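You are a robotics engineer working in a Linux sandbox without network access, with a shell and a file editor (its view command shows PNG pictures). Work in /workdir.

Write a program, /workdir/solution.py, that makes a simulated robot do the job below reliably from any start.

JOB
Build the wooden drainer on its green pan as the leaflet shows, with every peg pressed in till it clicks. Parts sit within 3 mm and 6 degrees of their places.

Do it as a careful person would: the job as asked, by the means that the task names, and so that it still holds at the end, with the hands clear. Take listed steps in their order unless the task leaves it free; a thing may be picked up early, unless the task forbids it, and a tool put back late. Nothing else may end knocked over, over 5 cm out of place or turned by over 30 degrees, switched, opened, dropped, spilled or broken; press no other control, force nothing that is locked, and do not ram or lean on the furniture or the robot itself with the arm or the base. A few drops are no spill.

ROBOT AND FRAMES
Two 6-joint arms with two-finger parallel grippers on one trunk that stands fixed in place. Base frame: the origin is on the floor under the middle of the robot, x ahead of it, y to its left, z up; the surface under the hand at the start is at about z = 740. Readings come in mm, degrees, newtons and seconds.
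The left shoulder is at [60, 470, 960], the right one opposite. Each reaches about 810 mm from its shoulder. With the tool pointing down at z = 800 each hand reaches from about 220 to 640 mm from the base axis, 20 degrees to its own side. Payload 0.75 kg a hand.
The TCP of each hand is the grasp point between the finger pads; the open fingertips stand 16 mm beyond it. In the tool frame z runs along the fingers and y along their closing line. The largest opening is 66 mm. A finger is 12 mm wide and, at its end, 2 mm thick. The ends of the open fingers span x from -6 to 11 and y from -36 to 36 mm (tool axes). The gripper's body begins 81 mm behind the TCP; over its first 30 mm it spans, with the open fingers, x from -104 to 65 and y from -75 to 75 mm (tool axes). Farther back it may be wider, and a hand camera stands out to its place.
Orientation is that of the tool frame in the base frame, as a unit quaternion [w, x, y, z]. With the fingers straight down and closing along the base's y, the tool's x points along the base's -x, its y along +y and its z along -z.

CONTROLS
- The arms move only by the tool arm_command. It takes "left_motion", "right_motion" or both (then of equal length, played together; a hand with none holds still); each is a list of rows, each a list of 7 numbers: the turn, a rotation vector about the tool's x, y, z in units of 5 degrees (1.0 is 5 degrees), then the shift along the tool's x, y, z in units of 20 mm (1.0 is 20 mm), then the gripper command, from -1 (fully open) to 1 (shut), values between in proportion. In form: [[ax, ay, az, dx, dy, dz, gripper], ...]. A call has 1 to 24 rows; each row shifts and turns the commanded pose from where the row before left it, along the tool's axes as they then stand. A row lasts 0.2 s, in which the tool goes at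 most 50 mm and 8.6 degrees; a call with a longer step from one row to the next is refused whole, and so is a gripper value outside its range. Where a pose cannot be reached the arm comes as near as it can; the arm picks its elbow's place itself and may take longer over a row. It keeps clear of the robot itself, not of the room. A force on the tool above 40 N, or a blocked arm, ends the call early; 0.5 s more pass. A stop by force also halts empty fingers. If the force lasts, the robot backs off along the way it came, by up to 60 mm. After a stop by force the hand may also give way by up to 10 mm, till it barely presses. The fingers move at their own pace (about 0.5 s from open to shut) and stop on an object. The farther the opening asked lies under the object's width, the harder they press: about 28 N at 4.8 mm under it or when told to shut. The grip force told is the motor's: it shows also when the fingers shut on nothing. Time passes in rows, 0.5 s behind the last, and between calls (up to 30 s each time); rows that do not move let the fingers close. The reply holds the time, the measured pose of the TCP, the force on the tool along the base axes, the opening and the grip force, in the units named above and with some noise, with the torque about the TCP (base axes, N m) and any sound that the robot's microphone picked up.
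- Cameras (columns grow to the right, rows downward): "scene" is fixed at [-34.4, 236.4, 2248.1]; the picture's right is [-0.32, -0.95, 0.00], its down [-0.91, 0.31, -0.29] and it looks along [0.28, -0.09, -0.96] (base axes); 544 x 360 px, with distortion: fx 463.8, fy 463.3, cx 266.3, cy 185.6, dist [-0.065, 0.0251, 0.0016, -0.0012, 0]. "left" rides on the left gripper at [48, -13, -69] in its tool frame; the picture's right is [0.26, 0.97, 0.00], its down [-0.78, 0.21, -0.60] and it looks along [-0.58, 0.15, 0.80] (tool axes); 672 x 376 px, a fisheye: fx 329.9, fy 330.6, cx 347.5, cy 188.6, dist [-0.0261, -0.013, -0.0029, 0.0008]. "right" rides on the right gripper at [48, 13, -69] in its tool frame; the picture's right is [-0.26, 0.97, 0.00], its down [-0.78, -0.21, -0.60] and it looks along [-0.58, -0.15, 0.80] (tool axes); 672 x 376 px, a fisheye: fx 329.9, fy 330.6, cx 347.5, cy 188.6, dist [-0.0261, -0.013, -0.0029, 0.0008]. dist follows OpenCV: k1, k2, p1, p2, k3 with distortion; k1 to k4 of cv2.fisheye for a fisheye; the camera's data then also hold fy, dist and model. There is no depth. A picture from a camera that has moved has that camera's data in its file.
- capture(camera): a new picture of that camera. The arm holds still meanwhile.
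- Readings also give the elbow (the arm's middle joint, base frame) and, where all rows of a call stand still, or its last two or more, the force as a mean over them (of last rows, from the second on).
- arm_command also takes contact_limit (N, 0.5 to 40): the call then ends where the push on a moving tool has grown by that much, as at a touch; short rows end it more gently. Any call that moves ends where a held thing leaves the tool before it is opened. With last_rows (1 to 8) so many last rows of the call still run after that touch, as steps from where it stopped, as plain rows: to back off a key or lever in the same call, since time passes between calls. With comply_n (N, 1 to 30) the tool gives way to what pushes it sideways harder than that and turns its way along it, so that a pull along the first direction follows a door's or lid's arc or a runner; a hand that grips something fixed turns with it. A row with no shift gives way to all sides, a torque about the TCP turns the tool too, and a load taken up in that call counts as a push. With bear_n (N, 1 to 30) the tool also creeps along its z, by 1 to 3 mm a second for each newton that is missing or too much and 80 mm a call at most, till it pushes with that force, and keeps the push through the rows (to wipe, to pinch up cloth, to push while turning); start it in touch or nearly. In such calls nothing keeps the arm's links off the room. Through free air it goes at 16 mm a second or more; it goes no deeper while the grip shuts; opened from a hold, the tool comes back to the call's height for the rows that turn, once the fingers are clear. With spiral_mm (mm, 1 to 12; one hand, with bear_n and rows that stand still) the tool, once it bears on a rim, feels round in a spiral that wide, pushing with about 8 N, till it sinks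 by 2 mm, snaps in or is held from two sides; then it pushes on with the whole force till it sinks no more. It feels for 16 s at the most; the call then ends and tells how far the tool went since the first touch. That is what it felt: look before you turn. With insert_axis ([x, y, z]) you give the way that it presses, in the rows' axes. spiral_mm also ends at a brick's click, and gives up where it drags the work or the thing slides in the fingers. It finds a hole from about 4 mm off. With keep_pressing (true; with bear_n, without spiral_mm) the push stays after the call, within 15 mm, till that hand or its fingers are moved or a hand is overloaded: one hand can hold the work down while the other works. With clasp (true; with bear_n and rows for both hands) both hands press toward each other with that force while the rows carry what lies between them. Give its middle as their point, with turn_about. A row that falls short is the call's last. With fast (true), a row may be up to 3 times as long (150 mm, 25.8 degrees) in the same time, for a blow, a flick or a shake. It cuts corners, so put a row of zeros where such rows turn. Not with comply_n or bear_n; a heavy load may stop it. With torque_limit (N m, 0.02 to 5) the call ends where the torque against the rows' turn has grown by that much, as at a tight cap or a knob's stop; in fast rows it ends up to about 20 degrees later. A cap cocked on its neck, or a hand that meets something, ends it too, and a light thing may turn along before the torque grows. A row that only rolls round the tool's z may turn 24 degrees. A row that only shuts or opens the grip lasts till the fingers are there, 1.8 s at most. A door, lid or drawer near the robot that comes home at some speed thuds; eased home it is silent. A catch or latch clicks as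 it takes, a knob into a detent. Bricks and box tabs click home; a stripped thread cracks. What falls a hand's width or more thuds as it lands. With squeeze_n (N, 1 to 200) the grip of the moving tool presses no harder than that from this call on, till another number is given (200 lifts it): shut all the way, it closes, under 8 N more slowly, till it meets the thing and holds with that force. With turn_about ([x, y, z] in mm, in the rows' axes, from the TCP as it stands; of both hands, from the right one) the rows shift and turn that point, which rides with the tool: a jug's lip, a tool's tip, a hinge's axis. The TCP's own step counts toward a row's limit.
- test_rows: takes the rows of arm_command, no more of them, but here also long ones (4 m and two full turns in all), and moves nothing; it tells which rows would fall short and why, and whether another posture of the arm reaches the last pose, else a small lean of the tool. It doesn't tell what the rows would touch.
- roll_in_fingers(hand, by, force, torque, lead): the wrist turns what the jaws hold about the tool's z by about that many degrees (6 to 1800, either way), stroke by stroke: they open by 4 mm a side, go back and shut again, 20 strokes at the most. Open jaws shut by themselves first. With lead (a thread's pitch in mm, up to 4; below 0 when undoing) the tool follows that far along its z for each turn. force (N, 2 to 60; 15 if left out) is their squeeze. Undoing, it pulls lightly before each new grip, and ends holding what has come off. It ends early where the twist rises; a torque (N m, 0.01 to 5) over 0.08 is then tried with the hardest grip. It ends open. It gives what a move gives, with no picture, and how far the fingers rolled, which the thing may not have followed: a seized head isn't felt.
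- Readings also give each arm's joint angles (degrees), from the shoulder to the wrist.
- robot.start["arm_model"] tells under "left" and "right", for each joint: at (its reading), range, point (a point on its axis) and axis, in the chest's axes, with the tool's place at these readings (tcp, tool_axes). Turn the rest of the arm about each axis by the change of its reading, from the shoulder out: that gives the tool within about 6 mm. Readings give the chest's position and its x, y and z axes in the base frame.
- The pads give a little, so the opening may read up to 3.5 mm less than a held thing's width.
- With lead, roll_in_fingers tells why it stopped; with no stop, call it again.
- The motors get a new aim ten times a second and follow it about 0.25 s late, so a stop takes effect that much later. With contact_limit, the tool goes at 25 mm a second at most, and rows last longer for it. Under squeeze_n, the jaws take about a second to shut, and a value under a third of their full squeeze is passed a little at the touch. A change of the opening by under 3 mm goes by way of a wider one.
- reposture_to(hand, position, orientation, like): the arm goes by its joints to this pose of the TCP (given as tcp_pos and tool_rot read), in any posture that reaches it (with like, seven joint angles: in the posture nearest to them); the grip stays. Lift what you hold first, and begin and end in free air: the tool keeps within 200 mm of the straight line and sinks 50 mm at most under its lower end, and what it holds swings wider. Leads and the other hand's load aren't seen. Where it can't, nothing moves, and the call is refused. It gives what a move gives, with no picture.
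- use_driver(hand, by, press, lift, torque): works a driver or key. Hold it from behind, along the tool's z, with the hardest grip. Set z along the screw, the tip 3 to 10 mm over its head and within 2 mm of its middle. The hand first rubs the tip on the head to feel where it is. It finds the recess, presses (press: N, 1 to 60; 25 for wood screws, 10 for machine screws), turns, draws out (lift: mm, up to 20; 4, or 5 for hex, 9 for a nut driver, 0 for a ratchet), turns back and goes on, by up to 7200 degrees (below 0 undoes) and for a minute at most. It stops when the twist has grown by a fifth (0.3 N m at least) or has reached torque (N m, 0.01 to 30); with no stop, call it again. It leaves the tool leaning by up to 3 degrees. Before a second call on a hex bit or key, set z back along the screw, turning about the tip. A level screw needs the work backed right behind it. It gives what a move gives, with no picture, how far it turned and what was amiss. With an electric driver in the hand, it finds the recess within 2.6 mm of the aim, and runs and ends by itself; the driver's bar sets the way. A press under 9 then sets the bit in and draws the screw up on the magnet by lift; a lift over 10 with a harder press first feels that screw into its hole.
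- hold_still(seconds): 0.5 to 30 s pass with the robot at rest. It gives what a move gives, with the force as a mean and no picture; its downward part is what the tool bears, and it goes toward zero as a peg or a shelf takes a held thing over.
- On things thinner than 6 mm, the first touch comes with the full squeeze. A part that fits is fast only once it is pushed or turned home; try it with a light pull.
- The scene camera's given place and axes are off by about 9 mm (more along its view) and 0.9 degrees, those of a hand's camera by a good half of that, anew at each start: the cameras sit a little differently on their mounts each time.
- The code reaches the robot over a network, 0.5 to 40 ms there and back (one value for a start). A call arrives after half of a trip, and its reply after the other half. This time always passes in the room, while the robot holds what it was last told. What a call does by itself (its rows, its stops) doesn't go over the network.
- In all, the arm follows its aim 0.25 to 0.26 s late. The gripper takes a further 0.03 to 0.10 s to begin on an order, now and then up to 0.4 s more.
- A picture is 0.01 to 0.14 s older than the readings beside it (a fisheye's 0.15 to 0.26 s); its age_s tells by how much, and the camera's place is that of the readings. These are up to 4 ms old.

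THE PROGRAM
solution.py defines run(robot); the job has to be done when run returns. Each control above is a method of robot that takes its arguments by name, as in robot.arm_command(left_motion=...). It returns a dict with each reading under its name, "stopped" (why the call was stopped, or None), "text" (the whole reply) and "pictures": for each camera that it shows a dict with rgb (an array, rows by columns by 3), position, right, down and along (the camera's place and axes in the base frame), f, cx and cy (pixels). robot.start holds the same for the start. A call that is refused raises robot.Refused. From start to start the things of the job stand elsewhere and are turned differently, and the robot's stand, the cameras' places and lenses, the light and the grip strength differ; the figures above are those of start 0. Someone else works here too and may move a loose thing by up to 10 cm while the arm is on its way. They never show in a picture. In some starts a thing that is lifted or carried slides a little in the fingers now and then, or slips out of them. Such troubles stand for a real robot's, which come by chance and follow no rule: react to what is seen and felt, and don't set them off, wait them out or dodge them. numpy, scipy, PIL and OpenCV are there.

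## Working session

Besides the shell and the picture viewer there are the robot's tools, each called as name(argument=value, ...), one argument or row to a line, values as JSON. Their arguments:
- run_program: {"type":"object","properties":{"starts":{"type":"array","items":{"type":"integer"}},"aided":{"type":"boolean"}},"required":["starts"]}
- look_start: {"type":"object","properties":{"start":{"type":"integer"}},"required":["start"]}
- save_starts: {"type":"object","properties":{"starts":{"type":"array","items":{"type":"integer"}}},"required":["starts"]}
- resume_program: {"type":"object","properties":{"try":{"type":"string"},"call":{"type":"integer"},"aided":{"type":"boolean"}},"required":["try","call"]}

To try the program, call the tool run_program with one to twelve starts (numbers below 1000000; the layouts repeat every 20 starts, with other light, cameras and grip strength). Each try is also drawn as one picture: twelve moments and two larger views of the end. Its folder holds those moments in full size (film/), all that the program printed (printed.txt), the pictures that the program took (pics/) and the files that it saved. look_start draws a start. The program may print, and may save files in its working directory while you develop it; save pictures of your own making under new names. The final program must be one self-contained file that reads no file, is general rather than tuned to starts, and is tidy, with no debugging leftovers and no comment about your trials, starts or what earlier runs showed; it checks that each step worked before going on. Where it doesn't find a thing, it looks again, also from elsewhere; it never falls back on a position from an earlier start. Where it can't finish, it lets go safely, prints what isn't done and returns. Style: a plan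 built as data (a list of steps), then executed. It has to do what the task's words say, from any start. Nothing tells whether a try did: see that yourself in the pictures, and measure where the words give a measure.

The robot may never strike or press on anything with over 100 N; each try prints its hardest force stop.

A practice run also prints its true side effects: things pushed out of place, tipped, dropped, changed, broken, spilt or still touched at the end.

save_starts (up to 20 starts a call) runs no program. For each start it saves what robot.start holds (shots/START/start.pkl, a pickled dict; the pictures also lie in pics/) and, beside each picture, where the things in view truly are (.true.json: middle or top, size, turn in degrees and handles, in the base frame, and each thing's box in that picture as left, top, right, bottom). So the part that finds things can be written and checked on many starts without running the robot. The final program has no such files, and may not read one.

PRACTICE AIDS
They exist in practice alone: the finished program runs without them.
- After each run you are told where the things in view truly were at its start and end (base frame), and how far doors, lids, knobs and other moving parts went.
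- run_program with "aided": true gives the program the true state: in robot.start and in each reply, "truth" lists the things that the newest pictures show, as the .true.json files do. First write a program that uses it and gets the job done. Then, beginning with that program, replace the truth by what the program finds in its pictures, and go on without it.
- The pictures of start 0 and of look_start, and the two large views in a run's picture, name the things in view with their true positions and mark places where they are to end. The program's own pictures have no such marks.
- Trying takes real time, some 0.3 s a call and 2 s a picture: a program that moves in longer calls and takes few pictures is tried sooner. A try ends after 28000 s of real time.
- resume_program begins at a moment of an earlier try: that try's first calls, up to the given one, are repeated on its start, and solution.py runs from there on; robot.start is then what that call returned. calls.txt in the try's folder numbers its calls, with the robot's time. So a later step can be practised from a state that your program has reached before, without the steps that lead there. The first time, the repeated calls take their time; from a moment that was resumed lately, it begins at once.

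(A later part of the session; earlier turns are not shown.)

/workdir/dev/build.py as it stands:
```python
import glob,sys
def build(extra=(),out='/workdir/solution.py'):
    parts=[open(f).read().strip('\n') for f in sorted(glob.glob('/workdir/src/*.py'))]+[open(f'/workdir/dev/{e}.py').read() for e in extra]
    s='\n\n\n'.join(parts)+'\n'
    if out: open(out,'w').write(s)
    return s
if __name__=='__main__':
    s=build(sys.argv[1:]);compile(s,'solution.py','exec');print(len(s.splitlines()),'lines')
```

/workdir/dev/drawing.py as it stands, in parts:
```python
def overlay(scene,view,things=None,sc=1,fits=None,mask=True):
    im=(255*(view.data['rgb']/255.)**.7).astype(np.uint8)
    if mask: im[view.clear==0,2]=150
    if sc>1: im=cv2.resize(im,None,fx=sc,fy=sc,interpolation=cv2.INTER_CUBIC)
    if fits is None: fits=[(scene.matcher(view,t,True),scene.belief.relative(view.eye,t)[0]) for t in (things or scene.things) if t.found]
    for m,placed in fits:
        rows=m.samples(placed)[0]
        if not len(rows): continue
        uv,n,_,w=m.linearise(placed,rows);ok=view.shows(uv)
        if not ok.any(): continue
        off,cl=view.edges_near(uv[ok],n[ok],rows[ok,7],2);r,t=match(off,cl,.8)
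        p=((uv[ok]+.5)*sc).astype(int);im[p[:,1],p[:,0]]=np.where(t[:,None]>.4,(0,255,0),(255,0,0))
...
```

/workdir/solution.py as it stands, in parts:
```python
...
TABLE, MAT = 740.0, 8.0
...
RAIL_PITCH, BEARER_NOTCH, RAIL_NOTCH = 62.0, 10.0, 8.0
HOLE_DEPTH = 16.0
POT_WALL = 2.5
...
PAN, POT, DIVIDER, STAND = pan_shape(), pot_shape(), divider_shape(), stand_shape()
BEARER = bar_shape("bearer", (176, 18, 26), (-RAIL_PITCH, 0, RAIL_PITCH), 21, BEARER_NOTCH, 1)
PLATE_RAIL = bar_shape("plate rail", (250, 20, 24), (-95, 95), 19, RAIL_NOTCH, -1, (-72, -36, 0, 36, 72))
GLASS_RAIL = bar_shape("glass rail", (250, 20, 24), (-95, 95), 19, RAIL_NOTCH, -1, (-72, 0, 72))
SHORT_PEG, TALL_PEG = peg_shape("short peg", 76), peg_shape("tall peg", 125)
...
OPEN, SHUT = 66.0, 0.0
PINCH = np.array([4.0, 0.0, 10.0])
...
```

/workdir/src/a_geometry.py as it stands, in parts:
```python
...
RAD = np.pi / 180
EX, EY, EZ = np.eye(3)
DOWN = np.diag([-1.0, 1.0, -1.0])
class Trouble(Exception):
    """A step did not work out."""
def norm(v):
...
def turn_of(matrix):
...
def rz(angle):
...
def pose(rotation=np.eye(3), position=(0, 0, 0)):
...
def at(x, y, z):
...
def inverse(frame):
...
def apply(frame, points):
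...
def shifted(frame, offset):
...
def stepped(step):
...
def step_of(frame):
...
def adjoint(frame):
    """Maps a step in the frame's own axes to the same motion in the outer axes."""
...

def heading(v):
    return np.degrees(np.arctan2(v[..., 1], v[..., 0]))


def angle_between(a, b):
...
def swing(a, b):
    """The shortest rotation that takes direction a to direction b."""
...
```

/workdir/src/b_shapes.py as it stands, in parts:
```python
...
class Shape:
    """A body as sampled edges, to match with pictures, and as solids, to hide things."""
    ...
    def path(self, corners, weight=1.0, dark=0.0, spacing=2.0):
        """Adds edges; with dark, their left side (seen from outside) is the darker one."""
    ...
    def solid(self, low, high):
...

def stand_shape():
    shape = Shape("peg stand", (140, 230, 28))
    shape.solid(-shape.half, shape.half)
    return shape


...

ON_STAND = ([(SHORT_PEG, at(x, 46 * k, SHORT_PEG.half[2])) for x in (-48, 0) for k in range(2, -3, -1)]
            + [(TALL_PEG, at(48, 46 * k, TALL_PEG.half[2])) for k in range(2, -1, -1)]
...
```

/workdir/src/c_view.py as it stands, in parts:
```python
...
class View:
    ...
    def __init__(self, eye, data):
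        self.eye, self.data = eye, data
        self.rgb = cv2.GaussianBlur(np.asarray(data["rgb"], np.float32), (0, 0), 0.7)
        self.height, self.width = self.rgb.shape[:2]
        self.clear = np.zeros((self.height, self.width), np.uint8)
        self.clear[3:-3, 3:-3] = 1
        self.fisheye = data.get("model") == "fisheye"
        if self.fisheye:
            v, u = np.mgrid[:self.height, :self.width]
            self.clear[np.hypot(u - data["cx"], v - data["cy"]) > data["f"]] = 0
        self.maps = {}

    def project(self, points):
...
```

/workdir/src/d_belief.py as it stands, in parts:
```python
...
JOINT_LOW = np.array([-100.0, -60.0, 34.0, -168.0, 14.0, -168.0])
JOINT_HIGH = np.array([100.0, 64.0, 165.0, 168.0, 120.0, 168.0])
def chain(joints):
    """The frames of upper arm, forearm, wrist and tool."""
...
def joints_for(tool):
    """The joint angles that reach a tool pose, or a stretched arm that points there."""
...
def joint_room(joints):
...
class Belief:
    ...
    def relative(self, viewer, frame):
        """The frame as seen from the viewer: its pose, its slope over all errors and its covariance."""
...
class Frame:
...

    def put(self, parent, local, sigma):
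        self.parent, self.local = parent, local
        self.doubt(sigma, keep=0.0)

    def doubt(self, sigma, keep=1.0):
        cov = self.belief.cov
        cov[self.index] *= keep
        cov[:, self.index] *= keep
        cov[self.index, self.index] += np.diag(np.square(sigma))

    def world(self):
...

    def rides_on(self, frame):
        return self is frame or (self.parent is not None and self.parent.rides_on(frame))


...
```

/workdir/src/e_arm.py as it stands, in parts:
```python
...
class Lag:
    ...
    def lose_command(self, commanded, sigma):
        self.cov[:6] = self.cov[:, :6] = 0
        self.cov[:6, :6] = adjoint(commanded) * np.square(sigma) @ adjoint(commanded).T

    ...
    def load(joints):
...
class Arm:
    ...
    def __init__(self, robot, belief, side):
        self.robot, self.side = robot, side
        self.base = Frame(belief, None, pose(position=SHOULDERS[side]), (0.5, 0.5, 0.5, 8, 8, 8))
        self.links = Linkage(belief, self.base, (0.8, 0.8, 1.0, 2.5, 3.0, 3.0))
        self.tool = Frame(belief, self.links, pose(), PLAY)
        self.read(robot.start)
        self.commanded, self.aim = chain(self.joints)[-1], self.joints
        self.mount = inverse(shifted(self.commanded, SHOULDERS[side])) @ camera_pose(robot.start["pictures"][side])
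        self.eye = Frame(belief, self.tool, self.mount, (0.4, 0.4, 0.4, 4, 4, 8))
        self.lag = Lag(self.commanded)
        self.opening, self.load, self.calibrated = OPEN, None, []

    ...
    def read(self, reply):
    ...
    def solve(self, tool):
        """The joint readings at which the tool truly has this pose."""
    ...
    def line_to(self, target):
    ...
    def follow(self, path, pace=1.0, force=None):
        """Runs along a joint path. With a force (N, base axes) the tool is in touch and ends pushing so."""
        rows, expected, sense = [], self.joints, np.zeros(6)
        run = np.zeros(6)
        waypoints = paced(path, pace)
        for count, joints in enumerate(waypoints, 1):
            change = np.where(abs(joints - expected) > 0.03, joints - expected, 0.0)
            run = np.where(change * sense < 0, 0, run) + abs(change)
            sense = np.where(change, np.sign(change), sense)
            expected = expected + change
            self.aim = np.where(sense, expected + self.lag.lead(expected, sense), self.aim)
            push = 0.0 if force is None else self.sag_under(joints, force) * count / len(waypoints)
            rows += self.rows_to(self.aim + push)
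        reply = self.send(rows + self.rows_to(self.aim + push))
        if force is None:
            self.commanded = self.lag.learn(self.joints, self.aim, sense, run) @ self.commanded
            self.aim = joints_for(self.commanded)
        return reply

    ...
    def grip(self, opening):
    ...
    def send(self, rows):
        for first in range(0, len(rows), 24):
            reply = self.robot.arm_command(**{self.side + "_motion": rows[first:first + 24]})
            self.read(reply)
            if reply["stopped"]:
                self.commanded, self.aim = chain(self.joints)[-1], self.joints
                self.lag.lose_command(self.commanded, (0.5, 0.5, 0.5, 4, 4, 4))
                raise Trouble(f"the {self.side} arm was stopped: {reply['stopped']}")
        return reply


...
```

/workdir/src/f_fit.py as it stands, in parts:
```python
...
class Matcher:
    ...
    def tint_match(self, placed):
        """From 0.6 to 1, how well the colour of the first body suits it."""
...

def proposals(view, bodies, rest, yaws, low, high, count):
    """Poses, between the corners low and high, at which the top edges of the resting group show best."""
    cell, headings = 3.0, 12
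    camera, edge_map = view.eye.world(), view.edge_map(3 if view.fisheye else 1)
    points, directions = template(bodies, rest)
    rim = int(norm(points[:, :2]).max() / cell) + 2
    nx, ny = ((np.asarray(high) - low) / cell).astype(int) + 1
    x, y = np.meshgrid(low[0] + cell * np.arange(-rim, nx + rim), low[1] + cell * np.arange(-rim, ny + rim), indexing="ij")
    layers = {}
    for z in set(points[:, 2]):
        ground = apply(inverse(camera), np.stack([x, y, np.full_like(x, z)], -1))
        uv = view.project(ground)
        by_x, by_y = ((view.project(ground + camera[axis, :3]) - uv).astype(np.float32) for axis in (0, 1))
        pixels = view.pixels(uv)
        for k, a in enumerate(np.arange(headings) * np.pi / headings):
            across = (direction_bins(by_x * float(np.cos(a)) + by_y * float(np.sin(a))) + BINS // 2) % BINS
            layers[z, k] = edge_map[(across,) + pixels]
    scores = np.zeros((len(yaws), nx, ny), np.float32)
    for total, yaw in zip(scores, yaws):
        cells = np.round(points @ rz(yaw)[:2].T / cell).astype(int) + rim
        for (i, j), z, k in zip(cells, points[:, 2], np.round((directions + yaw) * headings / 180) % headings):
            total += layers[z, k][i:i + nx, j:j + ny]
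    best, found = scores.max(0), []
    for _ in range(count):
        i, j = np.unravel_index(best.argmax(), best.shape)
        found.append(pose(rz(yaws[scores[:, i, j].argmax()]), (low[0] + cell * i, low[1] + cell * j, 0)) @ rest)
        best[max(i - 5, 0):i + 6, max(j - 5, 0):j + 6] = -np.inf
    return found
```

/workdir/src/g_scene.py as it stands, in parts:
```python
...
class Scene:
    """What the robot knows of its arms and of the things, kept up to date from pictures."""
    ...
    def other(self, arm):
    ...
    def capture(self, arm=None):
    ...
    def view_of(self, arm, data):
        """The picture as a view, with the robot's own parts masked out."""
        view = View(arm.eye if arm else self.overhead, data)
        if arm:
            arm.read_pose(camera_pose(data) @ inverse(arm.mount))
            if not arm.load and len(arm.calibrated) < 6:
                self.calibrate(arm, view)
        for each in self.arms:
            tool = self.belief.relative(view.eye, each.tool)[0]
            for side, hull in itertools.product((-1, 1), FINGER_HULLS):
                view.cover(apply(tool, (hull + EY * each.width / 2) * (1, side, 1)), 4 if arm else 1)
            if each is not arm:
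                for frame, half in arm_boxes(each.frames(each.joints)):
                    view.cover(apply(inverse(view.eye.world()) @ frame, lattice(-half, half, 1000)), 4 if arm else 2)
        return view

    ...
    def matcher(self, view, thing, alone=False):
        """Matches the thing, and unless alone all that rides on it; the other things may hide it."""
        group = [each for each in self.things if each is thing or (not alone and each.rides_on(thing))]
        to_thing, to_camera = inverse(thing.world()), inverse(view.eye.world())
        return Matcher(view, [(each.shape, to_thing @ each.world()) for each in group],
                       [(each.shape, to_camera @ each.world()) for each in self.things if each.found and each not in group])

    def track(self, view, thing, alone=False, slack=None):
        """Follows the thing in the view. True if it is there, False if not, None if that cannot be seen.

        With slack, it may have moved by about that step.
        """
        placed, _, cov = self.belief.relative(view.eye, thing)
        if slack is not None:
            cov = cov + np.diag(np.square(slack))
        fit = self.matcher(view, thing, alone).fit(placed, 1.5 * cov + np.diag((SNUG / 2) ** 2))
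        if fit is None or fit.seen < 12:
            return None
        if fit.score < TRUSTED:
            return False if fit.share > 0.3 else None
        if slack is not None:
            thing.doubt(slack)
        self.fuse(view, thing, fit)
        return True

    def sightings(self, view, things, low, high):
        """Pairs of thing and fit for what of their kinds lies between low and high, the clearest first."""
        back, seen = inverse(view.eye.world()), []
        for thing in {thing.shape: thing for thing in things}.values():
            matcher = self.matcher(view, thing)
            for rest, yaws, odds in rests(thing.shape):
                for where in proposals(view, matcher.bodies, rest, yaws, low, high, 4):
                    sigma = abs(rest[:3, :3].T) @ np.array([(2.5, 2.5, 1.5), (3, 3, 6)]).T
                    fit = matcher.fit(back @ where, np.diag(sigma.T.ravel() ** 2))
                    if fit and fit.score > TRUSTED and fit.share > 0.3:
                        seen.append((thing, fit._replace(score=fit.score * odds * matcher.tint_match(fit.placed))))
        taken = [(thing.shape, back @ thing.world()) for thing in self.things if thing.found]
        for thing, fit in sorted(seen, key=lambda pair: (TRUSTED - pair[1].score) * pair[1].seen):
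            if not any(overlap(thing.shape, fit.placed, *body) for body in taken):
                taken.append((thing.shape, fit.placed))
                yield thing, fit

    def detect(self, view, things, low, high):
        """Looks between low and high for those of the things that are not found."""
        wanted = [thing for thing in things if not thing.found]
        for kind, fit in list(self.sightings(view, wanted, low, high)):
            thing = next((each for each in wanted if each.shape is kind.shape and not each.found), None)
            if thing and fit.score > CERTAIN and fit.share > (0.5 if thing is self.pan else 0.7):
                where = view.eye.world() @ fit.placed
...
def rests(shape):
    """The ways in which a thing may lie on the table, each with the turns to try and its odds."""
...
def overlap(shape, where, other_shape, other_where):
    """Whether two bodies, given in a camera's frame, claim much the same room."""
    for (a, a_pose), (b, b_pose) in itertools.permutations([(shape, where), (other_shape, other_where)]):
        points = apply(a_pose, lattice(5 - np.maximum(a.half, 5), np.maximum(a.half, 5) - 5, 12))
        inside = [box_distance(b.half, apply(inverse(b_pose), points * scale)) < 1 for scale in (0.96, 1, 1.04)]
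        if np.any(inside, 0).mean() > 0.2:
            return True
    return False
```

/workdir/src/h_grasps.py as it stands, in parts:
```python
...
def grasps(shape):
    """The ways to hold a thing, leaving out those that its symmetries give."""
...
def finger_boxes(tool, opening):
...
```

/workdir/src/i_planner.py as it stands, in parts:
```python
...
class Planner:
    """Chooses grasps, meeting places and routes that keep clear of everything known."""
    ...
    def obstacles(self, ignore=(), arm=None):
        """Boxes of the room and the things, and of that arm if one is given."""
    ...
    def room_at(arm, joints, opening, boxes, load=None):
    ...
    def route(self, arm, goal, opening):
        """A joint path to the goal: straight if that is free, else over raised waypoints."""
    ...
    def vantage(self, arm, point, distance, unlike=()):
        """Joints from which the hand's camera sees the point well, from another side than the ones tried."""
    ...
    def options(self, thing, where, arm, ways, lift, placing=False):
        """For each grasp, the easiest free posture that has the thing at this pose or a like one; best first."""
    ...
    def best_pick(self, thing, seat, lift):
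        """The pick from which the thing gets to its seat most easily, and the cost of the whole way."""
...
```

```bash
cd /workdir; python - <<'E'
import re
def sub(f,a,b,n=1):
    s=open(f).read();assert a in s,(f,a);open(f,'w').write(s.replace(a,b) if n==0 else s.replace(a,b,n))
open('dev/ed.py','w').write('''def sub(f,a,b):
    import glob
    f=glob.glob(f'/workdir/src/{f}_*.py')[0] if len(f)==1 else f
    s=open(f).read();assert s.count(a)==1,(f,s.count(a),a);open(f,'w').write(s.replace(a,b))
def redef(f,name,text):
    """replace a whole def (method or function) by text"""
    import glob,ast
    f=glob.glob(f'/workdir/src/{f}_*.py')[0];s=open(f).read();L=s.split('\\n')
    ns=[n for n in ast.walk(ast.parse(s)) if isinstance(n,ast.FunctionDef) and n.name==name];assert len(ns)==1,(name,len(ns));n=ns[0]
    a=min([n.lineno]+[d.lineno for d in n.decorator_list])-1
    new=text.strip('\\n').split('\\n') if text else []
    L[a:n.end_lineno+(0 if text else 1+(n.col_offset==0))]=new;open(f,'w').write('\\n'.join(L))
''')
exec(open('dev/ed.py').read())
sub('a','''def heading(v):''','''def spread(sigma, about=np.eye(4)):
    """The covariance of steps of these sizes along and round the axes of a frame."""
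    return adjoint(about) * np.square(sigma) @ adjoint(about).T


def heading(v):''')
sub('d','''    def put(self, parent, local, sigma):
        self.parent, self.local = parent, local
        self.doubt(sigma, keep=0.0)

    def doubt(self, sigma, keep=1.0):''','''    def put(self, parent, local, sigma, pivot=np.eye(4)):
        """Sets the frame anew; from now on its doubts are steps of the pivot, given in its own axes."""
        self.parent, self.local, self.pivot = parent, local, pivot
        self.doubt(sigma, keep=0.0)

    def doubt(self, sigma, keep=1.0):''')
sub('d','+= np.diag(np.square(sigma))','+= spread(sigma, self.pivot)')
sub('e','adjoint(commanded) * np.square(sigma) @ adjoint(commanded).T','spread(sigma, commanded)')
sub('g','cov + np.diag(np.square(slack))','cov + spread(slack, thing.pivot)')
s=open('src/f_fit.py').read().replace('spread','vague');open('src/f_fit.py','w').write(s)
sub('e','''self.opening, self.load, self.calibrated = OPEN, None, []''','''self.opening, self.load, self.calibrated, self.heard = OPEN, None, [], ""''')
sub('e','''            self.read(reply)
            if reply["stopped"]:''','''            self.read(reply)
            self.heard += reply["text"]
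            if reply["stopped"]:''')
sub('e','''        rows, expected, sense = [], self.joints, np.zeros(6)
        run = np.zeros(6)
''','''        if joint_room(path[-1]) < -4:
            raise Trouble(f"the {self.side} arm does not reach that far")
        rows, expected, sense, run = [], self.joints, np.zeros(6), np.zeros(6)
''')
sub('g','''        for each in self.arms:
            tool = self.belief.relative(view.eye, each.tool)[0]
''','''        for each in self.arms:
            tool = self.belief.relative(view.eye, each.tool)[0]
            if arm and each.load and each is not arm:
                view.blockers += [(block(half), frame) for frame, half in finger_boxes(tool, each.width)]
                continue
''')
sub('g','''                       [(each.shape, to_camera @ each.world()) for each in self.things if each.found and each not in group])''','''                       [(each.shape, to_camera @ each.world()) for each in self.things if each.found and each not in group]
                       + view.blockers)''')
sub('c','''        self.maps = {}
''','''        self.maps, self.blockers = {}, []
''')
redef('b','stand_shape','''
def block(half, name="block"):
    shape = Shape(name, np.multiply(half, 2))
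    shape.solid(-shape.half, shape.half)
    return shape
''')
sub('b','stand_shape()','block((70, 115, 14), "peg stand")')
sub('b','''ON_STAND = (''','''# How far above its place a part first meets what holds it.
ENTRY = {BEARER: 6.0, PLATE_RAIL: BEARER_NOTCH + RAIL_NOTCH, GLASS_RAIL: BEARER_NOTCH + RAIL_NOTCH,
         SHORT_PEG: HOLE_DEPTH, TALL_PEG: HOLE_DEPTH, POT: 6.0, DIVIDER: 2 * POT.half[2] - POT_WALL}

ON_STAND = (''')
E
cat > src/j_looking.py <<'E'
# ---------------------------------------------------------------- moving and looking

PARKED = pose(DOWN, (180, 0, 80))


class Scout:
    """Moves the arms through free air and finds the things with their cameras."""

    def __init__(self, scene, planner):
        self.scene, self.planner = scene, planner

    def park(self, arm):
        joints = joints_for(PARKED)
        if abs(arm.joints - joints).max() > 5:
            arm.follow(self.planner.route(arm, joints, arm.opening))

    def go(self, arm, joints, opening=None):
        """Moves the arm there, after the other one has made way unless it holds something."""
        if not self.scene.other(arm).load:
            self.park(self.scene.other(arm))
        if opening is not None:
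            arm.opening = opening
        arm.follow(self.planner.route(arm, joints.clip(JOINT_LOW, JOINT_HIGH), max(arm.opening, arm.width)))

    def look_at(self, point, distance=290, arms=None, tried=None):
        """A view of the point by the hand that has it easiest, along another ray than the tried ones."""
        tried = [] if tried is None else tried
        offers = [(*self.planner.vantage(arm, point, distance, tried), arm) for arm in arms or self.scene.arms]
        _, joints, ray, arm = min(offers, key=lambda offer: offer[0])
        if joints is None:
            return None
        tried.append(ray)
        self.go(arm, joints, None if arm.load else OPEN)
        return self.scene.capture(arm)

    def table(self):
        """The corners of the stretch of table on which things can lie."""
        if not self.scene.stand.found:
            return np.array([(220, -600), (800, 400)])
        return self.scene.stand.local[:2, 3] + np.array([(-135, -340), (330, 1030)])

    def hints(self, things):
        """Places worth a look: where the things were, where the overhead camera has them, then all the table."""
        yield from (thing.world()[:3, 3] for thing in things if thing.world()[:3, 3].any())
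        for arm in self.scene.arms:
            self.park(arm)
        view, (low, high) = self.scene.capture(), self.table()
        for kind, fit in list(self.scene.sightings(view, [thing for thing in things if not thing.found], low, high)):
            if any(thing.shape.half[0] == kind.shape.half[0] and not thing.found for thing in things):
                yield (view.eye.world() @ fit.placed)[:3, 3]
        for x, y in itertools.product(np.arange(low[0] + 100, high[0], 200), np.arange(low[1] + 100, high[1], 200)):
            yield np.array([x, y, TABLE])

    def find(self, things):
        for spot in self.hints(things):
            tried = []
            for _ in range(2):
                missing = [thing for thing in things if not thing.found]
                view = self.look_at(np.r_[spot[:2], TABLE + 30], tried=tried)
                if view:
                    self.scene.detect(view, missing, *np.clip([spot[:2] - 130, spot[:2] + 130], *self.table()))
                if any(thing.found for thing in missing):
                    break
            if all(thing.found for thing in things):
                return
        raise Trouble("not found: " + ", ".join(thing.name for thing in things if not thing.found))

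    def study(self, arm, thing, views):
        """Sees the thing from several sides, which also shows where the arm truly is."""
        tried = []
        for _ in range(views + 3):
            view = self.look_at(thing.world()[:3, 3] + 30 * EZ, 270, [arm], tried)
            views -= bool(view and self.scene.track(view, thing))
            if not views:
                return
        raise Trouble(f"the {arm.side} hand does not see the {thing.name}")

    def survey(self):
        scene = self.scene
        self.find([scene.stand])
        self.study(scene.right, scene.stand, 2)
        self.find([scene.pan])
        self.study(scene.left, scene.pan, 3)
        self.study(scene.right, scene.pan, 2)
        self.find([scene.pot])
        self.find(scene.bars)
E
cat > dev/debug.py <<'E'
# ---- dev only
import pickle,time,os,traceback
np.set_printoptions(suppress=True,precision=2,linewidth=200)
exec(open('/workdir/dev/drawing.py').read())
exec(open('/workdir/dev/state.py').read())
class DBG: n=0;pic=0;t=0;scene=None;view=None;depth=0;f=None
def log(*a):
    if DBG.f is None: DBG.f=open('log.txt','w');os.makedirs('ov',exist_ok=True)
    print(f'[{DBG.n}]',*a,file=DBG.f,flush=True)
def flush_view():
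    if DBG.view is not None:
        v,k=DBG.view;DBG.view=None
        try: cv2.imwrite(f'ov/{k}.jpg',overlay(DBG.scene,v,sc=2,mask=False)[:,:,::-1],[1,88,cv2.IMWRITE_JPEG_SAMPLING_FACTOR,cv2.IMWRITE_JPEG_SAMPLING_FACTOR_444])
        except Exception as e: log('ovfail',e)
class Spy:
    def __init__(s,r): s.r=r;s.start=r.start;s.Refused=r.Refused
    def __getattr__(s,name):
        def f(**k):
            flush_view();DBG.n+=1;r=getattr(s.r,name)(**k);DBG.last=r
            if 'time_s' in r:
                DBG.t=r['time_s']
                extra=[l for l in r['text'].split('\n') if not l.startswith(('left_','right_','chest','time_s'))]
                if extra: log('  say',' | '.join(extra)[:300])
            return r
        return f
def _wrap(cls,name,fn):
    old=getattr(cls,name);setattr(cls,name,lambda *a,**k:fn(old,*a,**k))
def _init(old,s,r): DBG.scene=s;old(s,r)
_wrap(Scene,'__init__',_init)
def _cap(old,s,arm=None):
    v=old(s,arm);DBG.view=(v,DBG.n)
    pickle.dump((dump_state(s),arm and arm.side,dict(v.data,rgb=None)),open(f'ov/{DBG.n}.pkl','wb'));return v
_wrap(Scene,'capture',_cap)
def _fit(old,m,*a,**k): DBG.fit=old(m,*a,**k);return DBG.fit
_wrap(Matcher,'fit',_fit)
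def _track(old,s,v,t,*a,**k):
    p,_,c=s.belief.relative(v.eye,t);r=old(s,v,t,*a,**k);f=DBG.fit;pv=t.pivot
    log('   trk',t.name,r,*([f'sc{f.score:.2f} n{f.seen:.0f} sh{f.share:.2f}',step_of(inverse(p@pv)@f.placed@pv).round(1)] if f else []));return r
_wrap(Scene,'track',_track)
def _sight(old,s,v,*a):
    for t,f in old(s,v,*a):
        W=v.eye.world()@f.placed;log('   saw',t.name,f'sc{f.score:.2f} sh{f.share:.2f}',W[:3,3].round(),round(heading(W[:3,0])),round(angle_between(W[:3,2],EZ)));yield t,f
_wrap(Scene,'sightings',_sight)
def _follow(old,a,path,pace=1.0,force=None,**k):
    q0=a.joints;r=old(a,path,pace,force,**k);T,G=chain(a.joints)[-1],chain(path[-1])[-1]
    log('   mov',a.side[0],a.tool.world()[:3,3].round(),'err',(T-G)[:3,3].round(1),f'{norm(turn_of(inverse(G)@T)):.1f}deg',*(['q',a.joints.round()] if abs(q0-a.joints).max()>15 else []),*(['F',np.array(force),r[a.side+'_contact_force']] if force is not None else []));return r
_wrap(Arm,'follow',_follow)
def _tr(old,s,*a): log('TROUBLE',*a);old(s,*a)
_wrap(Trouble,'__init__',_tr)
def _nm(x):
    if isinstance(x,(list,)) and len(x)<9: return ','.join(map(_nm,x))
    return getattr(x,'name',None) or getattr(x,'side',None) or (f'{x:.1f}' if isinstance(x,(int,float)) else '')
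def trace(cls,names):
    for n in names.split():
        if hasattr(cls,n):
            def f(old,s,*a,_n=n,**k):
                log(_n,*map(_nm,a),f't={DBG.t:.0f}');r=old(s,*a,**k)
                if isinstance(r,(bool,np.bool_,np.ndarray,float)): log(_n,'->',r)
                return r
            _wrap(cls,n,f)
trace(Scout,'find study')
_run=globals().get('run')
def run(robot):
    t0=time.time()
    try: (globals().get('experiment') or _run)(Spy(robot))
    except BaseException: log(traceback.format_exc());print(traceback.format_exc()[-700:])
    flush_view();print(f'calls {DBG.n} sim {DBG.t:.0f}s real {time.time()-t0:.0f}s cpu {time.process_time():.0f}s')
E
cat > dev/state.py <<'E'
def dump_state(S):
    F=S.belief.frames
    def enc(o): return {k:(('F',F.index(v)) if isinstance(v,Frame) else v) for k,v in vars(o).items() if k not in('belief','robot','shape','lag','heard')}
    return dict(cov=S.belief.cov.copy(),frames=[enc(f) for f in F],arms=[enc(a) for a in S.arms],lags=[enc(a.lag) for a in S.arms])
def load_state(S,d):
    F=S.belief.frames;S.belief.cov=d['cov'].copy()
    for o,e in zip(F+S.arms+[a.lag for a in S.arms],d['frames']+d['arms']+d['lags']):
        for k,v in e.items(): setattr(o,k,F[v[1]] if type(v) is tuple and v[:1]==('F',) else v)
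E
cat > dev/x_s.py <<'E'
def experiment(robot):
    S=Scene(robot);W=Scout(S,Planner(S));W.survey()
    for t in S.things[:8]: w=t.world();log('END',t.name,w[:3,3].round(),round(heading(w[:3,0])),round(angle_between(w[:3,2],EZ)))
    for a in S.arms: log('END',a.links.offsets,a.lag.offset,a.lag.band,step_of(inverse(a.mount)@a.eye.local))
E
python dev/build.py debug x_s; ls runs/008_start0 runs/008_start0/pics | head -30; head -c 600 runs/008_start0/calls.txt
```

```text
1538 lines
runs/008_start0:
calls.txt
film
film.png
pics
printed.txt
solution.py

runs/008_start0/pics:
000_left.json
000_left.png
000_right.json
000_right.png
000_scene.json
000_scene.png
002_right.json
002_right.png
005_left.json
005_left.png
007_left.json
007_left.png
010_left.json
010_left.png
012_left.json
012_left.png
013_scene.json
013_scene.png
015_right.json
015_right.png
017_right.json
1 3.4 s arm_command
2 3.4 s capture
3 5.6 s arm_command
4 5.6 s capture
5 8.2 s arm_command
6 8.2 s capture
7 10.8 s arm_command
8 10.8 s capture
9 12.9 s arm_command
10 13.0 s capture
11 13.0 s capture
12 15.6 s arm_command
13 15.6 s capture
14 17.8 s arm_command
15 17.8 s capture
16 21.0 s arm_command
17 21.0 s capture
18 23.6 s arm_command
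19 28.9 s arm_command
20 28.9 s capture
21 33.1 s arm_command
22 33.1 s capture
23 38.5 s arm_command
24 40.4 s arm_command
25 40.5 s capture
26 45.2 s arm_command
27 45.2 s capture
```

run_program(
  starts=[10],
  aided=true,
)

```text
start 10: the program ran to its end; ended at 74 s after 36 calls; force stops 0; side effects: none; picture: runs/009_start10/film.png
truly, at the start (base frame, mm): green drainer pan middle [403.0, 41.0, 747.0], turned -93.0 degrees; notched bearer middle [475.0, 310.0, 761.0], turned -90.0 degrees; notched bearer middle [458.0, 255.0, 761.0], turned -83.0 degrees; plate rail middle [573.0, 543.0, 752.0], turned -173.0 degrees; plate rail middle [403.0, 363.0, 760.0], turned -1.0 degrees; glass rail middle [404.0, 413.0, 760.0], turned -1.0 degrees; cream cutlery pot middle [327.0, -460.0, 782.0], turned -91.0 degrees; green pot divider middle [475.0, -248.0, 798.0], turned -90.0 degrees; short drainer peg middle [270.0, -218.0, 786.0], turned -90.0 degrees; short drainer peg middle [270.0, -264.0, 786.0], turned -90.0 degrees; short drainer peg middle [270.0, -310.0, 786.0], turned -90.0 degrees; short drainer peg middle [270.0, -356.0, 786.0], turned -90.0 degrees; short drainer peg middle [270.0, -402.0, 786.0], turned -90.0 degrees; short drainer peg middle [318.0, -218.0, 786.0], turned -90.0 degrees; short drainer peg middle [318.0, -264.0, 786.0], turned -90.0 degrees; short drainer peg middle [318.0, -310.0, 786.0], turned -90.0 degrees
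truly, at the end (base frame, mm): green drainer pan middle [403.0, 41.0, 747.0], turned -93.0 degrees; notched bearer middle [475.0, 310.0, 761.0], turned -90.0 degrees; notched bearer middle [458.0, 255.0, 761.0], turned -83.0 degrees; plate rail middle [573.0, 543.0, 752.0], turned -173.0 degrees; plate rail middle [403.0, 363.0, 760.0], turned -1.0 degrees; glass rail middle [404.0, 413.0, 760.0], turned -1.0 degrees; cream cutlery pot middle [327.0, -460.0, 782.0], turned -91.0 degrees; green pot divider middle [475.0, -248.0, 798.0], turned -90.0 degrees; short drainer peg middle [270.0, -218.0, 786.0], turned -90.0 degrees; short drainer peg middle [270.0, -264.0, 786.0], turned -90.0 degrees; short drainer peg middle [270.0, -310.0, 786.0], turned -90.0 degrees; short drainer peg middle [270.0, -356.0, 786.0], turned -90.0 degrees; short drainer peg middle [270.0, -402.0, 786.0], turned -90.0 degrees; short drainer peg middle [318.0, -218.0, 786.0], turned -90.0 degrees; short drainer peg middle [318.0, -264.0, 786.0], turned -90.0 degrees; short drainer peg middle [318.0, -310.0, 786.0], turned -90.0 degrees
calls 36 sim 74s real 66s cpu 10s
```

```bash
cd /workdir; cut -c1-170 runs/009_start10/log.txt | awk '!/say/ || c++<3'
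```

```text
[0] find peg stand t=0
[1]   say left joints allow a turn about the tool's z of: [170.0, -170.0]
[1]    mov l [ 239.  471. 1037.] err [-1.1  0.7 -3.1] 1.2deg q [  1. -34. 125.  -1.  89.   2.]
[2]   say right joints allow a turn about the tool's z of: [170.0, -170.0]
[2]    mov r [ 239. -471. 1041.] err [-0.5 -0.7  0.7] 0.4deg q [ -0. -35. 125.   0.  90.  -0.]
[3]    saw peg stand sc0.82 sh1.00 [ 313. -307.  748.] 0 0
[4]   say right joints allow a turn about the tool's z of: [170.0, -180.0]
[4]    mov r [ 275. -306.  971.] err [ 0.5  0.1 -2.7] 0.8deg q [ 37.  -4. 113.   1.  85.   4.]
[5]    saw peg stand sc0.79 sh0.94 [ 306. -300.  748.] 3 3
[5] study right peg stand 2.0 t=10
[6]    mov r [ 283. -316.  964.] err [ 0.7 -0.6 -0.4] 0.1deg
[7]    trk peg stand True sc0.80 n411 sh0.94 [ 0.1 -0.  -0.1  0.  -0.2  0.3]
[8]    mov r [ 360. -358.  959.] err [-0.3 -0.4 -0.7] 0.4deg q [  24.   -6.  117.   -4.   66. -125.]
[9]    trk peg stand True sc0.81 n377 sh0.84 [-0.6 -0.2  0.  -0.5 -7.4 -0.3]
[9] find pan t=17
[11]    mov r [ 241. -474. 1037.] err [ 0.   2.  -0.7] 0.3deg q [  0. -34. 125.   0.  89.   0.]
[12]    saw pan sc0.67 sh1.00 [402.  36. 748.] -92 3
[13]    mov l [394.  70. 969.] err [ 0.8 -2.9 -4. ] 0.7deg q [-55.  43.  42.  12. 103.  59.]
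[14]    saw pan sc0.70 sh0.60 [407.  51. 748.] -92 2
[14] study left pan 3.0 t=29
[15]    mov l [366.  67. 959.] err [-0.2 -0.1 -3.8] 0.3deg q [-55.  44.  43.   9. 106.  28.]
[16]    trk pan True sc0.70 n338 sh0.77 [-0.4  0.3 -0.   1.3  0.4 -0.9]
[17]    mov l [450.  88. 951.] err [-0.2 -0.7 -1.5] 0.4deg q [-45.  42.  47.   4.  91. 112.]
[18]    trk pan True sc0.72 n248 sh0.56 [-1.  -0.5  0.3  2.5 -0.2  1.7]
[20]    mov l [337.   5. 953.] err [0.1 1.2 0.8] 0.4deg q [-59.  42.  45.  -0.  94. -68.]
[21]    trk pan True sc0.74 n335 sh0.67 [-0.1 -0.3 -0.5 -0.6  0.1 -0.1]
[21] study right pan 2.0 t=43
[22]    mov l [ 241.  466. 1041.] err [-0.6  0.3 -0.3] 0.6deg q [  0. -35. 125.  -0.  89.   0.]
[23]    mov r [ 453. -107.  889.] err [ 2.2 -2.5 -3.3] 0.7deg q [ 33.  38.  71.  32.  72. -96.]
[24]    trk pan True sc0.76 n266 sh0.59 [ 0.5  0.4  0.2  2.8 12.   1.3]
[25]    mov r [348. -12. 952.] err [ 0.5  0.3 -0.2] 0.3deg q [57. 43. 44.  3. 95. -3.]
[26]    trk pan True sc0.76 n297 sh0.65 [ 0.1 -0.5  0.1  1.9  2.5  2. ]
[26] find pot t=57
[27]    mov r [ 240. -472. 1040.] err [ 0.7  0.2 -0.3] 0.3deg q [  0. -34. 125.  -0.  90.  -0.]
[28]    saw pot sc0.83 sh0.96 [ 324. -460.  785.] 177 1
[28]    saw pot sc0.58 sh1.00 [ 583. -101.  789.] 91 2
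[28]    saw pot sc0.51 sh1.00 [ 306. -145.  786.] 0 1
[29]    mov r [ 284. -442.  977.] err [-0.7 -0.4  0.8] 0.4deg q [  5. -13. 121.   4.  86.  -1.]
[30]    saw pot sc0.74 sh1.00 [ 325. -458.  781.] -1 1
[30]    saw pot sc0.51 sh0.92 [ 408. -403.  784.] 0 2
[30] find glass rail,plate rail,plate rail,bearer,bearer t=64
[31]    mov r [ 239. -472. 1041.] err [-0.1 -0.2  0.9] 0.3deg q [ -0. -34. 125.   0.  90.   0.]
[32]    saw glass rail sc0.80 sh1.00 [402. 408. 757.] 179 2
[32]    saw plate rail sc0.74 sh1.00 [407. 359. 748.] 179 1
[32]    saw bearer sc0.68 sh1.00 [474. 305. 757.] 180 1
[32]    saw bearer sc0.62 sh1.00 [456. 251. 757.] 8 0
[32]    saw glass rail sc0.34 sh1.00 [411. 383. 755.] -1 90
[32]    saw bearer sc0.28 sh1.00 [ 590. -127.  757.] 96 89
[33]    mov l [362. 387. 974.] err [-1.7  0.4 -0.7] 0.2deg q [-15.   3. 105.   0.  88.  -5.]
[34]    saw plate rail sc0.83 sh0.95 [405. 362. 763.] 178 2
[34]    saw glass rail sc0.84 sh0.96 [407. 412. 762.] 178 3
[34]    saw bearer sc0.74 sh1.00 [478. 307. 759.] 0 1
[34]    saw glass rail sc0.25 sh1.00 [414. 384. 757.] -2 91
[35]    mov l [365. 343. 974.] err [-0.2  0.7 -0.4] 0.4deg
[36]    saw bearer sc0.71 sh0.89 [460. 253. 760.] 7 1
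[36]    saw plate rail sc0.73 sh0.74 [430. 363. 730.] 178 90
[36] END pan [404.  40. 747.] -93 0
[36] END peg stand [ 318. -309.  748.] 0 0
[36] END pot [ 325. -458.  781.] -1 1
[36] END glass rail [407. 412. 763.] 178 3
[36] END plate rail [405. 362. 763.] 178 2
[36] END plate rail [436. 364. 720.] 178 88
[36] END bearer [478. 307. 759.] 0 0
[36] END bearer [460. 253. 760.] 7 1
[36] END [ 0.07 -0.03  0.08 -1.36 -1.09  0.89] [ 0.03  0.71  0.27 -0.1   0.19  0.  ] [0.14 0.81 0.3  0.15 0.16 0.25] [0.04 0.06 0.36 5.09 3.77 3.86]
[36] END [ 0.49 -0.13  0.15 -2.36 -0.82  4.49] [-0.02  0.9   0.44 -0.03 -0.08 -0.08] [0.12 1.01 0.51 0.16 0.16 0.21] [ 0.03  0.83  0.19 -0.28  5.97  4.6 ]
```

View /workdir/runs/009_start10/ov/32.jpg

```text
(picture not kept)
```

```bash
cd /workdir; python - <<'E'
exec(open('dev/ed.py').read())
sub('f','def proposals(view, bodies, rest, yaws, low, high, count):','def proposals(view, bodies, rest, yaws, low, high, count=40):')
redef('g','sightings','''
    def sightings(self, view, things, low, high):
        """Pairs of thing and fit for what of their kinds lies between low and high, the clearest first."""
        camera, seen = view.eye.world(), []
        taken = [(thing.shape, inverse(camera) @ thing.world()) for thing in self.things if thing.found]

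        def vacant(shape, placed):
            return not any(overlap(shape, placed, *body) for body in taken)

        for thing in {thing.shape: thing for thing in things}.values():
            matcher, shape = self.matcher(view, thing), thing.shape
            for rest, yaws, odds in rests(shape):
                cov = spread((2.5, 2.5, 1.5, 3, 3, 6), pose(rest[:3, :3].T))
                guesses = inverse(camera) @ np.array(proposals(view, matcher.bodies, rest, yaws, low, high))
                for guess in itertools.islice((guess for guess in guesses if vacant(shape, guess)), 4 if view.fisheye else 10):
                    fit = matcher.fit(guess, cov)
                    if fit and fit.score > TRUSTED and fit.share > 0.3 and abs(camera[2] @ fit.placed[:, 3] - rest[2, 3]) < 22:
                        seen.append((thing, fit._replace(score=fit.score * odds * matcher.tint_match(fit.placed))))
        for thing, fit in sorted(seen, key=lambda pair: (TRUSTED - pair[1].score) * pair[1].seen):
            if fit.score > TRUSTED and vacant(thing.shape, fit.placed):
                taken.append((thing.shape, fit.placed))
                yield thing, fit
''')
sub('g','(0.96, 1, 1.04)','(0.93, 0.965, 1, 1.035, 1.07)')
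sub('d','''    def rides_on(self''','''    def relabel(self, turned):
        """Names the axes of a symmetric thing another way."""
        self.local, self.pivot = self.local @ turned, inverse(turned) @ self.pivot
        cov, change = self.belief.cov, adjoint(inverse(turned))
        cov[self.index] = change @ cov[self.index]
        cov[:, self.index] = cov[:, self.index] @ change.T

    def rides_on(self''')
sub('j','(180, 0, 80)','(150, 0, 80)')
redef('j','hints','''
    def hints(self, things):
        """Places worth a look: where the things were, where the overhead camera has them, then all the table."""
        yield from (thing.world()[:3, 3] for thing in things if thing.world()[:3, 3].any())
        for arm in self.scene.arms:
            self.park(arm)
        view, (low, high) = self.scene.capture(), self.table()
        for _ in range(2):
            for kind, fit in list(self.scene.sightings(view, [thing for thing in things if not thing.found], low, high))[:len(things) + 1]:
                if any(thing.shape.half[0] == kind.shape.half[0] and not thing.found for thing in things):
                    yield (view.eye.world() @ fit.placed)[:3, 3]
        for x, y in itertools.product(np.arange(low[0] + 100, high[0], 200), np.arange(low[1] + 100, high[1], 200)):
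            yield np.array([x, y, TABLE])
''')
sub('dev/debug.py',"('left_','right_','chest','time_s')","('left_','right_','chest','time_s','left joints','right joints')")
sub('dev/debug.py',"trace(Scout,'find study')","trace(Scout,'find study');trace(Worker,'pick seize hand_over place aim sink wiggle press release check miss')")
E
cat > src/k_handling.py <<'E'
# ---------------------------------------------------------------- handling

# How far a thing may move in the fingers, in the tool's axes, and on its support.
GRIPPED = np.array([1.0, 3.0, 1.0, 1.5, 0.6, 2.0])
SETTLED = np.array([0.15, 0.5, 0.15, 0.2, 0.1, 0.3])
SLID = np.array([2.0, 12.0, 2.0, 5.0, 0.6, 7.0])
NUDGED = np.array([0.05, 0.05, 0.4, 1.0, 1.0, 0.1])
SHOVED = np.array([2.0, 2.0, 3.0, 5.0, 5.0, 3.0])
HOVER = 24.0
LIGHT_PUSH, HARD_PUSH = 4.0, 22.0


class Worker(Scout):
    """Picks things up, passes them from hand to hand and fits them, all by sight."""

    def sees(self, view, thing):
        """Follows the thing in the view, if need be farther than it should have moved."""
        held = thing in (arm.load for arm in self.scene.arms)
        if held:
            thing.doubt(SETTLED)
        return self.scene.track(view, thing, True) or self.scene.track(view, thing, True, SLID if held else SHOVED)

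    def watch(self, arm, things):
        """Takes a picture and follows the things in it, after what they stand on; tells which ones are seen."""
        view = self.scene.capture(arm)
        for ground in (self.scene.pan, self.scene.stand):
            if any(thing.rides_on(ground) for thing in things):
                self.scene.track(view, ground)
        return [self.sees(view, thing) for thing in things]

    def seize(self, arm, thing, grasp, way, widest):
        """Closes in on the thing against that way, and shuts the fingers on it."""
        def target(gap):
            return shifted(thing.world() @ inverse(grasp.hold), gap * way)

        self.go(arm, arm.solve(target(STAND_OFF)), OPEN)
        for gap in (30, 12, 0):
            if not self.watch(arm, [thing])[0] and gap > 20:
                raise Trouble(f"the {thing.name} is not where it was")
            arm.opening = widest
            arm.follow(arm.line_to(target(gap)), 0.5)
        self.watch(arm, [thing])
        hold = inverse(arm.tool.world()) @ thing.world()
        arm.grip(SHUT)
        if not -4.5 < arm.width - grasp.width < 2:
            raise Trouble(f"the {thing.name} is not gripped")
        offset = step_of(at(*-PINCH) @ hold @ inverse(grasp.hold) @ at(*PINCH)) * (0, 1, 0, 1, 0, 1)
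        hold = at(*PINCH) @ stepped(offset) @ at(*-PINCH) @ grasp.hold
        thing.put(arm.tool, hold, GRIPPED, inverse(hold) @ at(*PINCH))
        arm.load, arm.grasp = thing, grasp

    def pick(self, thing, option):
        arm, grasp = option.arm, option.grasp
        thing.relabel(option.turned)
        boxes = self.planner.obstacles([thing])
        openings = np.minimum(OPEN, grasp.width + np.array([24, 18, 13, 9, 6]))
        widest = next((opening for opening in openings if self.planner.room_at(arm, option.joints, opening, boxes) > 2), openings[-1])
        self.seize(arm, thing, grasp, EZ, widest)
        arm.follow(arm.line_to(shifted(arm.tool.world(), 35 * EZ)), 0.3)
        self.watch(arm, [thing])

    def hand_over(self, giver, meeting):
        thing, taker = giver.load, self.scene.other(giver)
        self.go(giver, meeting.giver_joints)
        self.watch(giver, [thing])
        thing.relabel(meeting.turned)
        way = -(thing.world() @ inverse(meeting.grasp.hold))[:3, 2]
        self.seize(taker, thing, meeting.grasp, way, min(OPEN, meeting.grasp.width + 14))
        giver.load = None
        giver.grip(min(OPEN, giver.grasp.width + 12))
        giver.follow(giver.line_to(giver.tool.world() @ at(0, 0, -STAND_OFF)), 0.4)
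        self.park(giver)
        self.watch(taker, [thing])

    @staticmethod
    def miss(thing, seat):
        """The step from the seat to the thing, taken at its underside."""
        foot = at(0, 0, -thing.shape.half[2])
        return step_of(inverse(seat.pose() @ foot) @ thing.world() @ foot)

    @staticmethod
    def lower(arm, seat, height, push=None):
        target = shifted(seat.pose(), height * EZ) @ inverse(arm.load.local)
        arm.follow(arm.line_to(target), 0.25, None if push is None else -push * EZ)

    def aim(self, arm, seat, height):
        """Brings the load to that height right over its seat."""
        thing = arm.load
        for extra in (8, 2, 1, 0.5, 0, 0, 0):
            self.watch(arm, seat.supports + [thing])
            miss = self.miss(thing, seat)
            if extra < 2 and norm(miss[3:5]) + abs(miss[2]) * RAD * 0.75 * thing.shape.half[0] < 0.5:
                return
            self.lower(arm, seat, height + extra)

    def feel(self, arm, seat):
        """Sees where the load and its supports have got to in touch; gives its height over the seat."""
        for thing in {self.scene.pan, *seat.supports}:
            thing.doubt(NUDGED)
        arm.load.doubt(2 * SETTLED)
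        self.watch(arm, seat.supports + [arm.load])
        miss = self.miss(arm.load, seat)
        return miss[5] + abs(miss[1]) * RAD * 0.75 * arm.load.shape.half[0]

    def wiggle(self, arm, seat, height, radius):
        middle = shifted(seat.pose(), height * EZ) @ inverse(arm.load.local)
        angles = np.linspace(0, 720, 49)
        ring = rz(angles)[:, :, 0] * radius * np.sin(angles * RAD / 4)[:, None]
        arm.follow(arm.solve(shifted(middle, ring)), radius / 70, -LIGHT_PUSH * EZ)

    def sink(self, arm, seat, height):
        """Lowers the load to that height, with ever wider circles where it stands on an edge."""
        self.lower(arm, seat, height, LIGHT_PUSH)
        for radius in (3, 6, 9):
            reached = self.feel(arm, seat)
            if reached < height + 2.5:
                return True
            self.wiggle(arm, seat, max(height, reached - 4), radius)
        return self.feel(arm, seat) < height + 2.5

    def release(self, arm, parent):
        thing = arm.load
        where = inverse(parent.world()) @ thing.world()
        arm.load = None
        thing.put(parent, where, (1, 1, 1, 1, 1, 1))
        arm.rest(min(OPEN, arm.grasp.width + 10))
        arm.follow(arm.line_to(shifted(arm.tool.world(), 30 * EZ)), 0.3)
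        arm.grip(OPEN)

    def place(self, arm, seat, option):
        thing, entry = arm.load, ENTRY[arm.load.shape]
        thing.relabel(inverse(option.turned))
        self.go(arm, arm.solve(shifted(seat.pose(), (entry + HOVER) * EZ) @ inverse(thing.local)))
        for _ in range(3):
            self.aim(arm, seat, entry + 2.5)
            if all(self.sink(arm, seat, height) for height in STAGES[thing.shape]):
                break
            self.lower(arm, seat, entry + 12)
        else:
            raise Trouble(f"the {thing.name} does not go in")
        if thing.shape.round:
            for push in (8, 14, 20, 26):
                self.lower(arm, seat, 0, push)
                self.feel(arm, seat)
        self.release(arm, seat.parent)
        self.watch(arm, seat.supports + [thing])
        self.miss(thing, seat)

    def advance(self, thing, seat):
        """Takes the next action that brings the thing toward its seat; true once it is let go there."""
        lift = ENTRY[thing.shape] + HOVER
        holder = next((arm for arm in self.scene.arms if arm.load is thing), None)
        if not holder:
            self.pick(thing, self.planner.best_pick(thing, seat.pose(), lift))
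            return False
        grasp = holder.grasp._replace(hold=thing.local)
        direct = self.planner.options(thing, seat.pose(), holder, [grasp], lift, True)
        for place in self.planner.options(thing, seat.pose(), self.scene.other(holder), grasps(thing.shape), lift, True):
            if direct and direct[0].cost < place.cost + HANDOVER_COST + 1:
                break
            meeting = self.planner.meeting(thing, holder, grasp, holder.joints, place)
            if meeting:
                self.hand_over(holder, meeting)
                return False
        if not direct:
            raise Trouble(f"the {thing.name} cannot be placed as it is held")
        self.place(holder, seat, direct[0])
        return True


STAGES = {BEARER: (0,), PLATE_RAIL: (12, 3), GLASS_RAIL: (12, 3), SHORT_PEG: (9,), TALL_PEG: (9,), POT: (0,), DIVIDER: (75, 60, 5)}


class Seat:
    """The place of a part, given by the parts that carry it."""

    def __init__(self, parent, local, bearers=()):
        self.parent, self.local, self.bearers = parent, local, list(bearers)
        self.supports = self.bearers or [parent]

    def pose(self):
        where = self.parent.world() @ self.local
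        if self.bearers:
            near, far = (apply(bearer.world(), (self.local[1, 3], 0, 7)) for bearer in self.bearers)
            where = pose(swing(where[:3, 0], far - near) @ where[:3, :3], (near + far) / 2)
        return where
E
cat > dev/x_s.py <<'E'
def experiment(robot):
    S=Scene(robot);W=Worker(S,Planner(S));W.survey()
    g,p1,p2,b1,b2=S.bars;pegs=S.things[8:21]
    todo=[(b1,Seat(S.pan,pose(rz(90),(-130,0,10)))),(b2,Seat(S.pan,pose(rz(90),(60,0,10))))]+[(t,Seat(S.pan,at(-35,y,17),[b1,b2])) for t,y in((p1,0),(g,62),(p2,-62))]
    for k,(t,seat) in enumerate(todo):
        log('STEP',k,t.name)
        for _ in range(4):
            if W.advance(t,seat): break
        S.left.grip(OPEN);pickle.dump(dump_state(S),open(f'state{DBG.n}.pkl','wb'))
E
python dev/build.py debug x_s; rm -rf runs/00[2-8]_*
```

```text
1744 lines
```

run_program(
  starts=[10],
  aided=true,
)

```text
start 10: the program ran to its end; ended at 96 s after 49 calls; force stops 0; side effects: dr bearer0 is still touched; picture: runs/010_start10/film.png
truly, at the start (base frame, mm): green drainer pan middle [403.0, 41.0, 747.0], turned -93.0 degrees; notched bearer middle [475.0, 310.0, 761.0], turned -90.0 degrees; notched bearer middle [458.0, 255.0, 761.0], turned -83.0 degrees; plate rail middle [573.0, 543.0, 752.0], turned -173.0 degrees; plate rail middle [403.0, 363.0, 760.0], turned -1.0 degrees; glass rail middle [404.0, 413.0, 760.0], turned -1.0 degrees; cream cutlery pot middle [327.0, -460.0, 782.0], turned -91.0 degrees; green pot divider middle [475.0, -248.0, 798.0], turned -90.0 degrees; short drainer peg middle [270.0, -218.0, 786.0], turned -90.0 degrees; short drainer peg middle [270.0, -264.0, 786.0], turned -90.0 degrees; short drainer peg middle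 [270.0, -310.0, 786.0], turned -90.0 degrees; short drainer peg middle [270.0, -356.0, 786.0], turned -90.0 degrees; short drainer peg middle [270.0, -402.0, 786.0], turned -90.0 degrees; short drainer peg middle [318.0, -218.0, 786.0], turned -90.0 degrees; short drainer peg middle [318.0, -264.0, 786.0], turned -90.0 degrees; short drainer peg middle [318.0, -310.0, 786.0], turned -90.0 degrees
truly, at the end (base frame, mm): green drainer pan middle [403.0, 41.0, 747.0], turned -93.0 degrees; notched bearer middle [473.0, 310.0, 792.0], turned -90.0 degrees; notched bearer middle [458.0, 255.0, 761.0], turned -83.0 degrees; plate rail middle [573.0, 543.0, 752.0], turned -173.0 degrees; plate rail middle [403.0, 363.0, 760.0], turned -1.0 degrees; glass rail middle [404.0, 413.0, 760.0], turned -1.0 degrees; cream cutlery pot middle [327.0, -460.0, 782.0], turned -91.0 degrees; green pot divider middle [475.0, -248.0, 798.0], turned -90.0 degrees; short drainer peg middle [270.0, -218.0, 786.0], turned -90.0 degrees; short drainer peg middle [270.0, -264.0, 786.0], turned -90.0 degrees; short drainer peg middle [270.0, -310.0, 786.0], turned -90.0 degrees; short drainer peg middle [270.0, -356.0, 786.0], turned -90.0 degrees; short drainer peg middle [270.0, -402.0, 786.0], turned -90.0 degrees; short drainer peg middle [318.0, -218.0, 786.0], turned -90.0 degrees; short drainer peg middle [318.0, -264.0, 786.0], turned -90.0 degrees; short drainer peg middle [318.0, -310.0, 786.0], turned -90.0 degrees
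", line 1536, in pick
    self.watch(arm, [thing])
    ~~~~~~~~~~^^^^^^^^^^^^^^
  File "solution.py", line 1501, in watch
    view = self.scene.capture(arm)
  File "solution.py", line 1691, in <lambda>
    old=getattr(cls,name);setattr(cls,name,lambda *a,**k:fn(old,*a,**k))
                                                         ~~^^^^^^^^^^^^
  File "solution.py", line 1696, in _cap
    pickle.dump((dump_state(s),arm and arm.side,dict(v.data,rgb=None)),open(f'ov/{DBG.n}.pkl','wb'));return v
    ~~~~~~~~~~~^^^^^^^^^^^^^^^^^^^^^^^^^^^^^^^^^^^^^^^^^^^^^^^^^^^^^^^^^^^^^^^^^^^^^^^^^^^^^^^^^^^^^
_pickle.PicklingError: Can't pickle <class '<run_path>.Grasp'>: import of module '<run_path>' failed

calls 49 sim 96s real 81s cpu 16s
```

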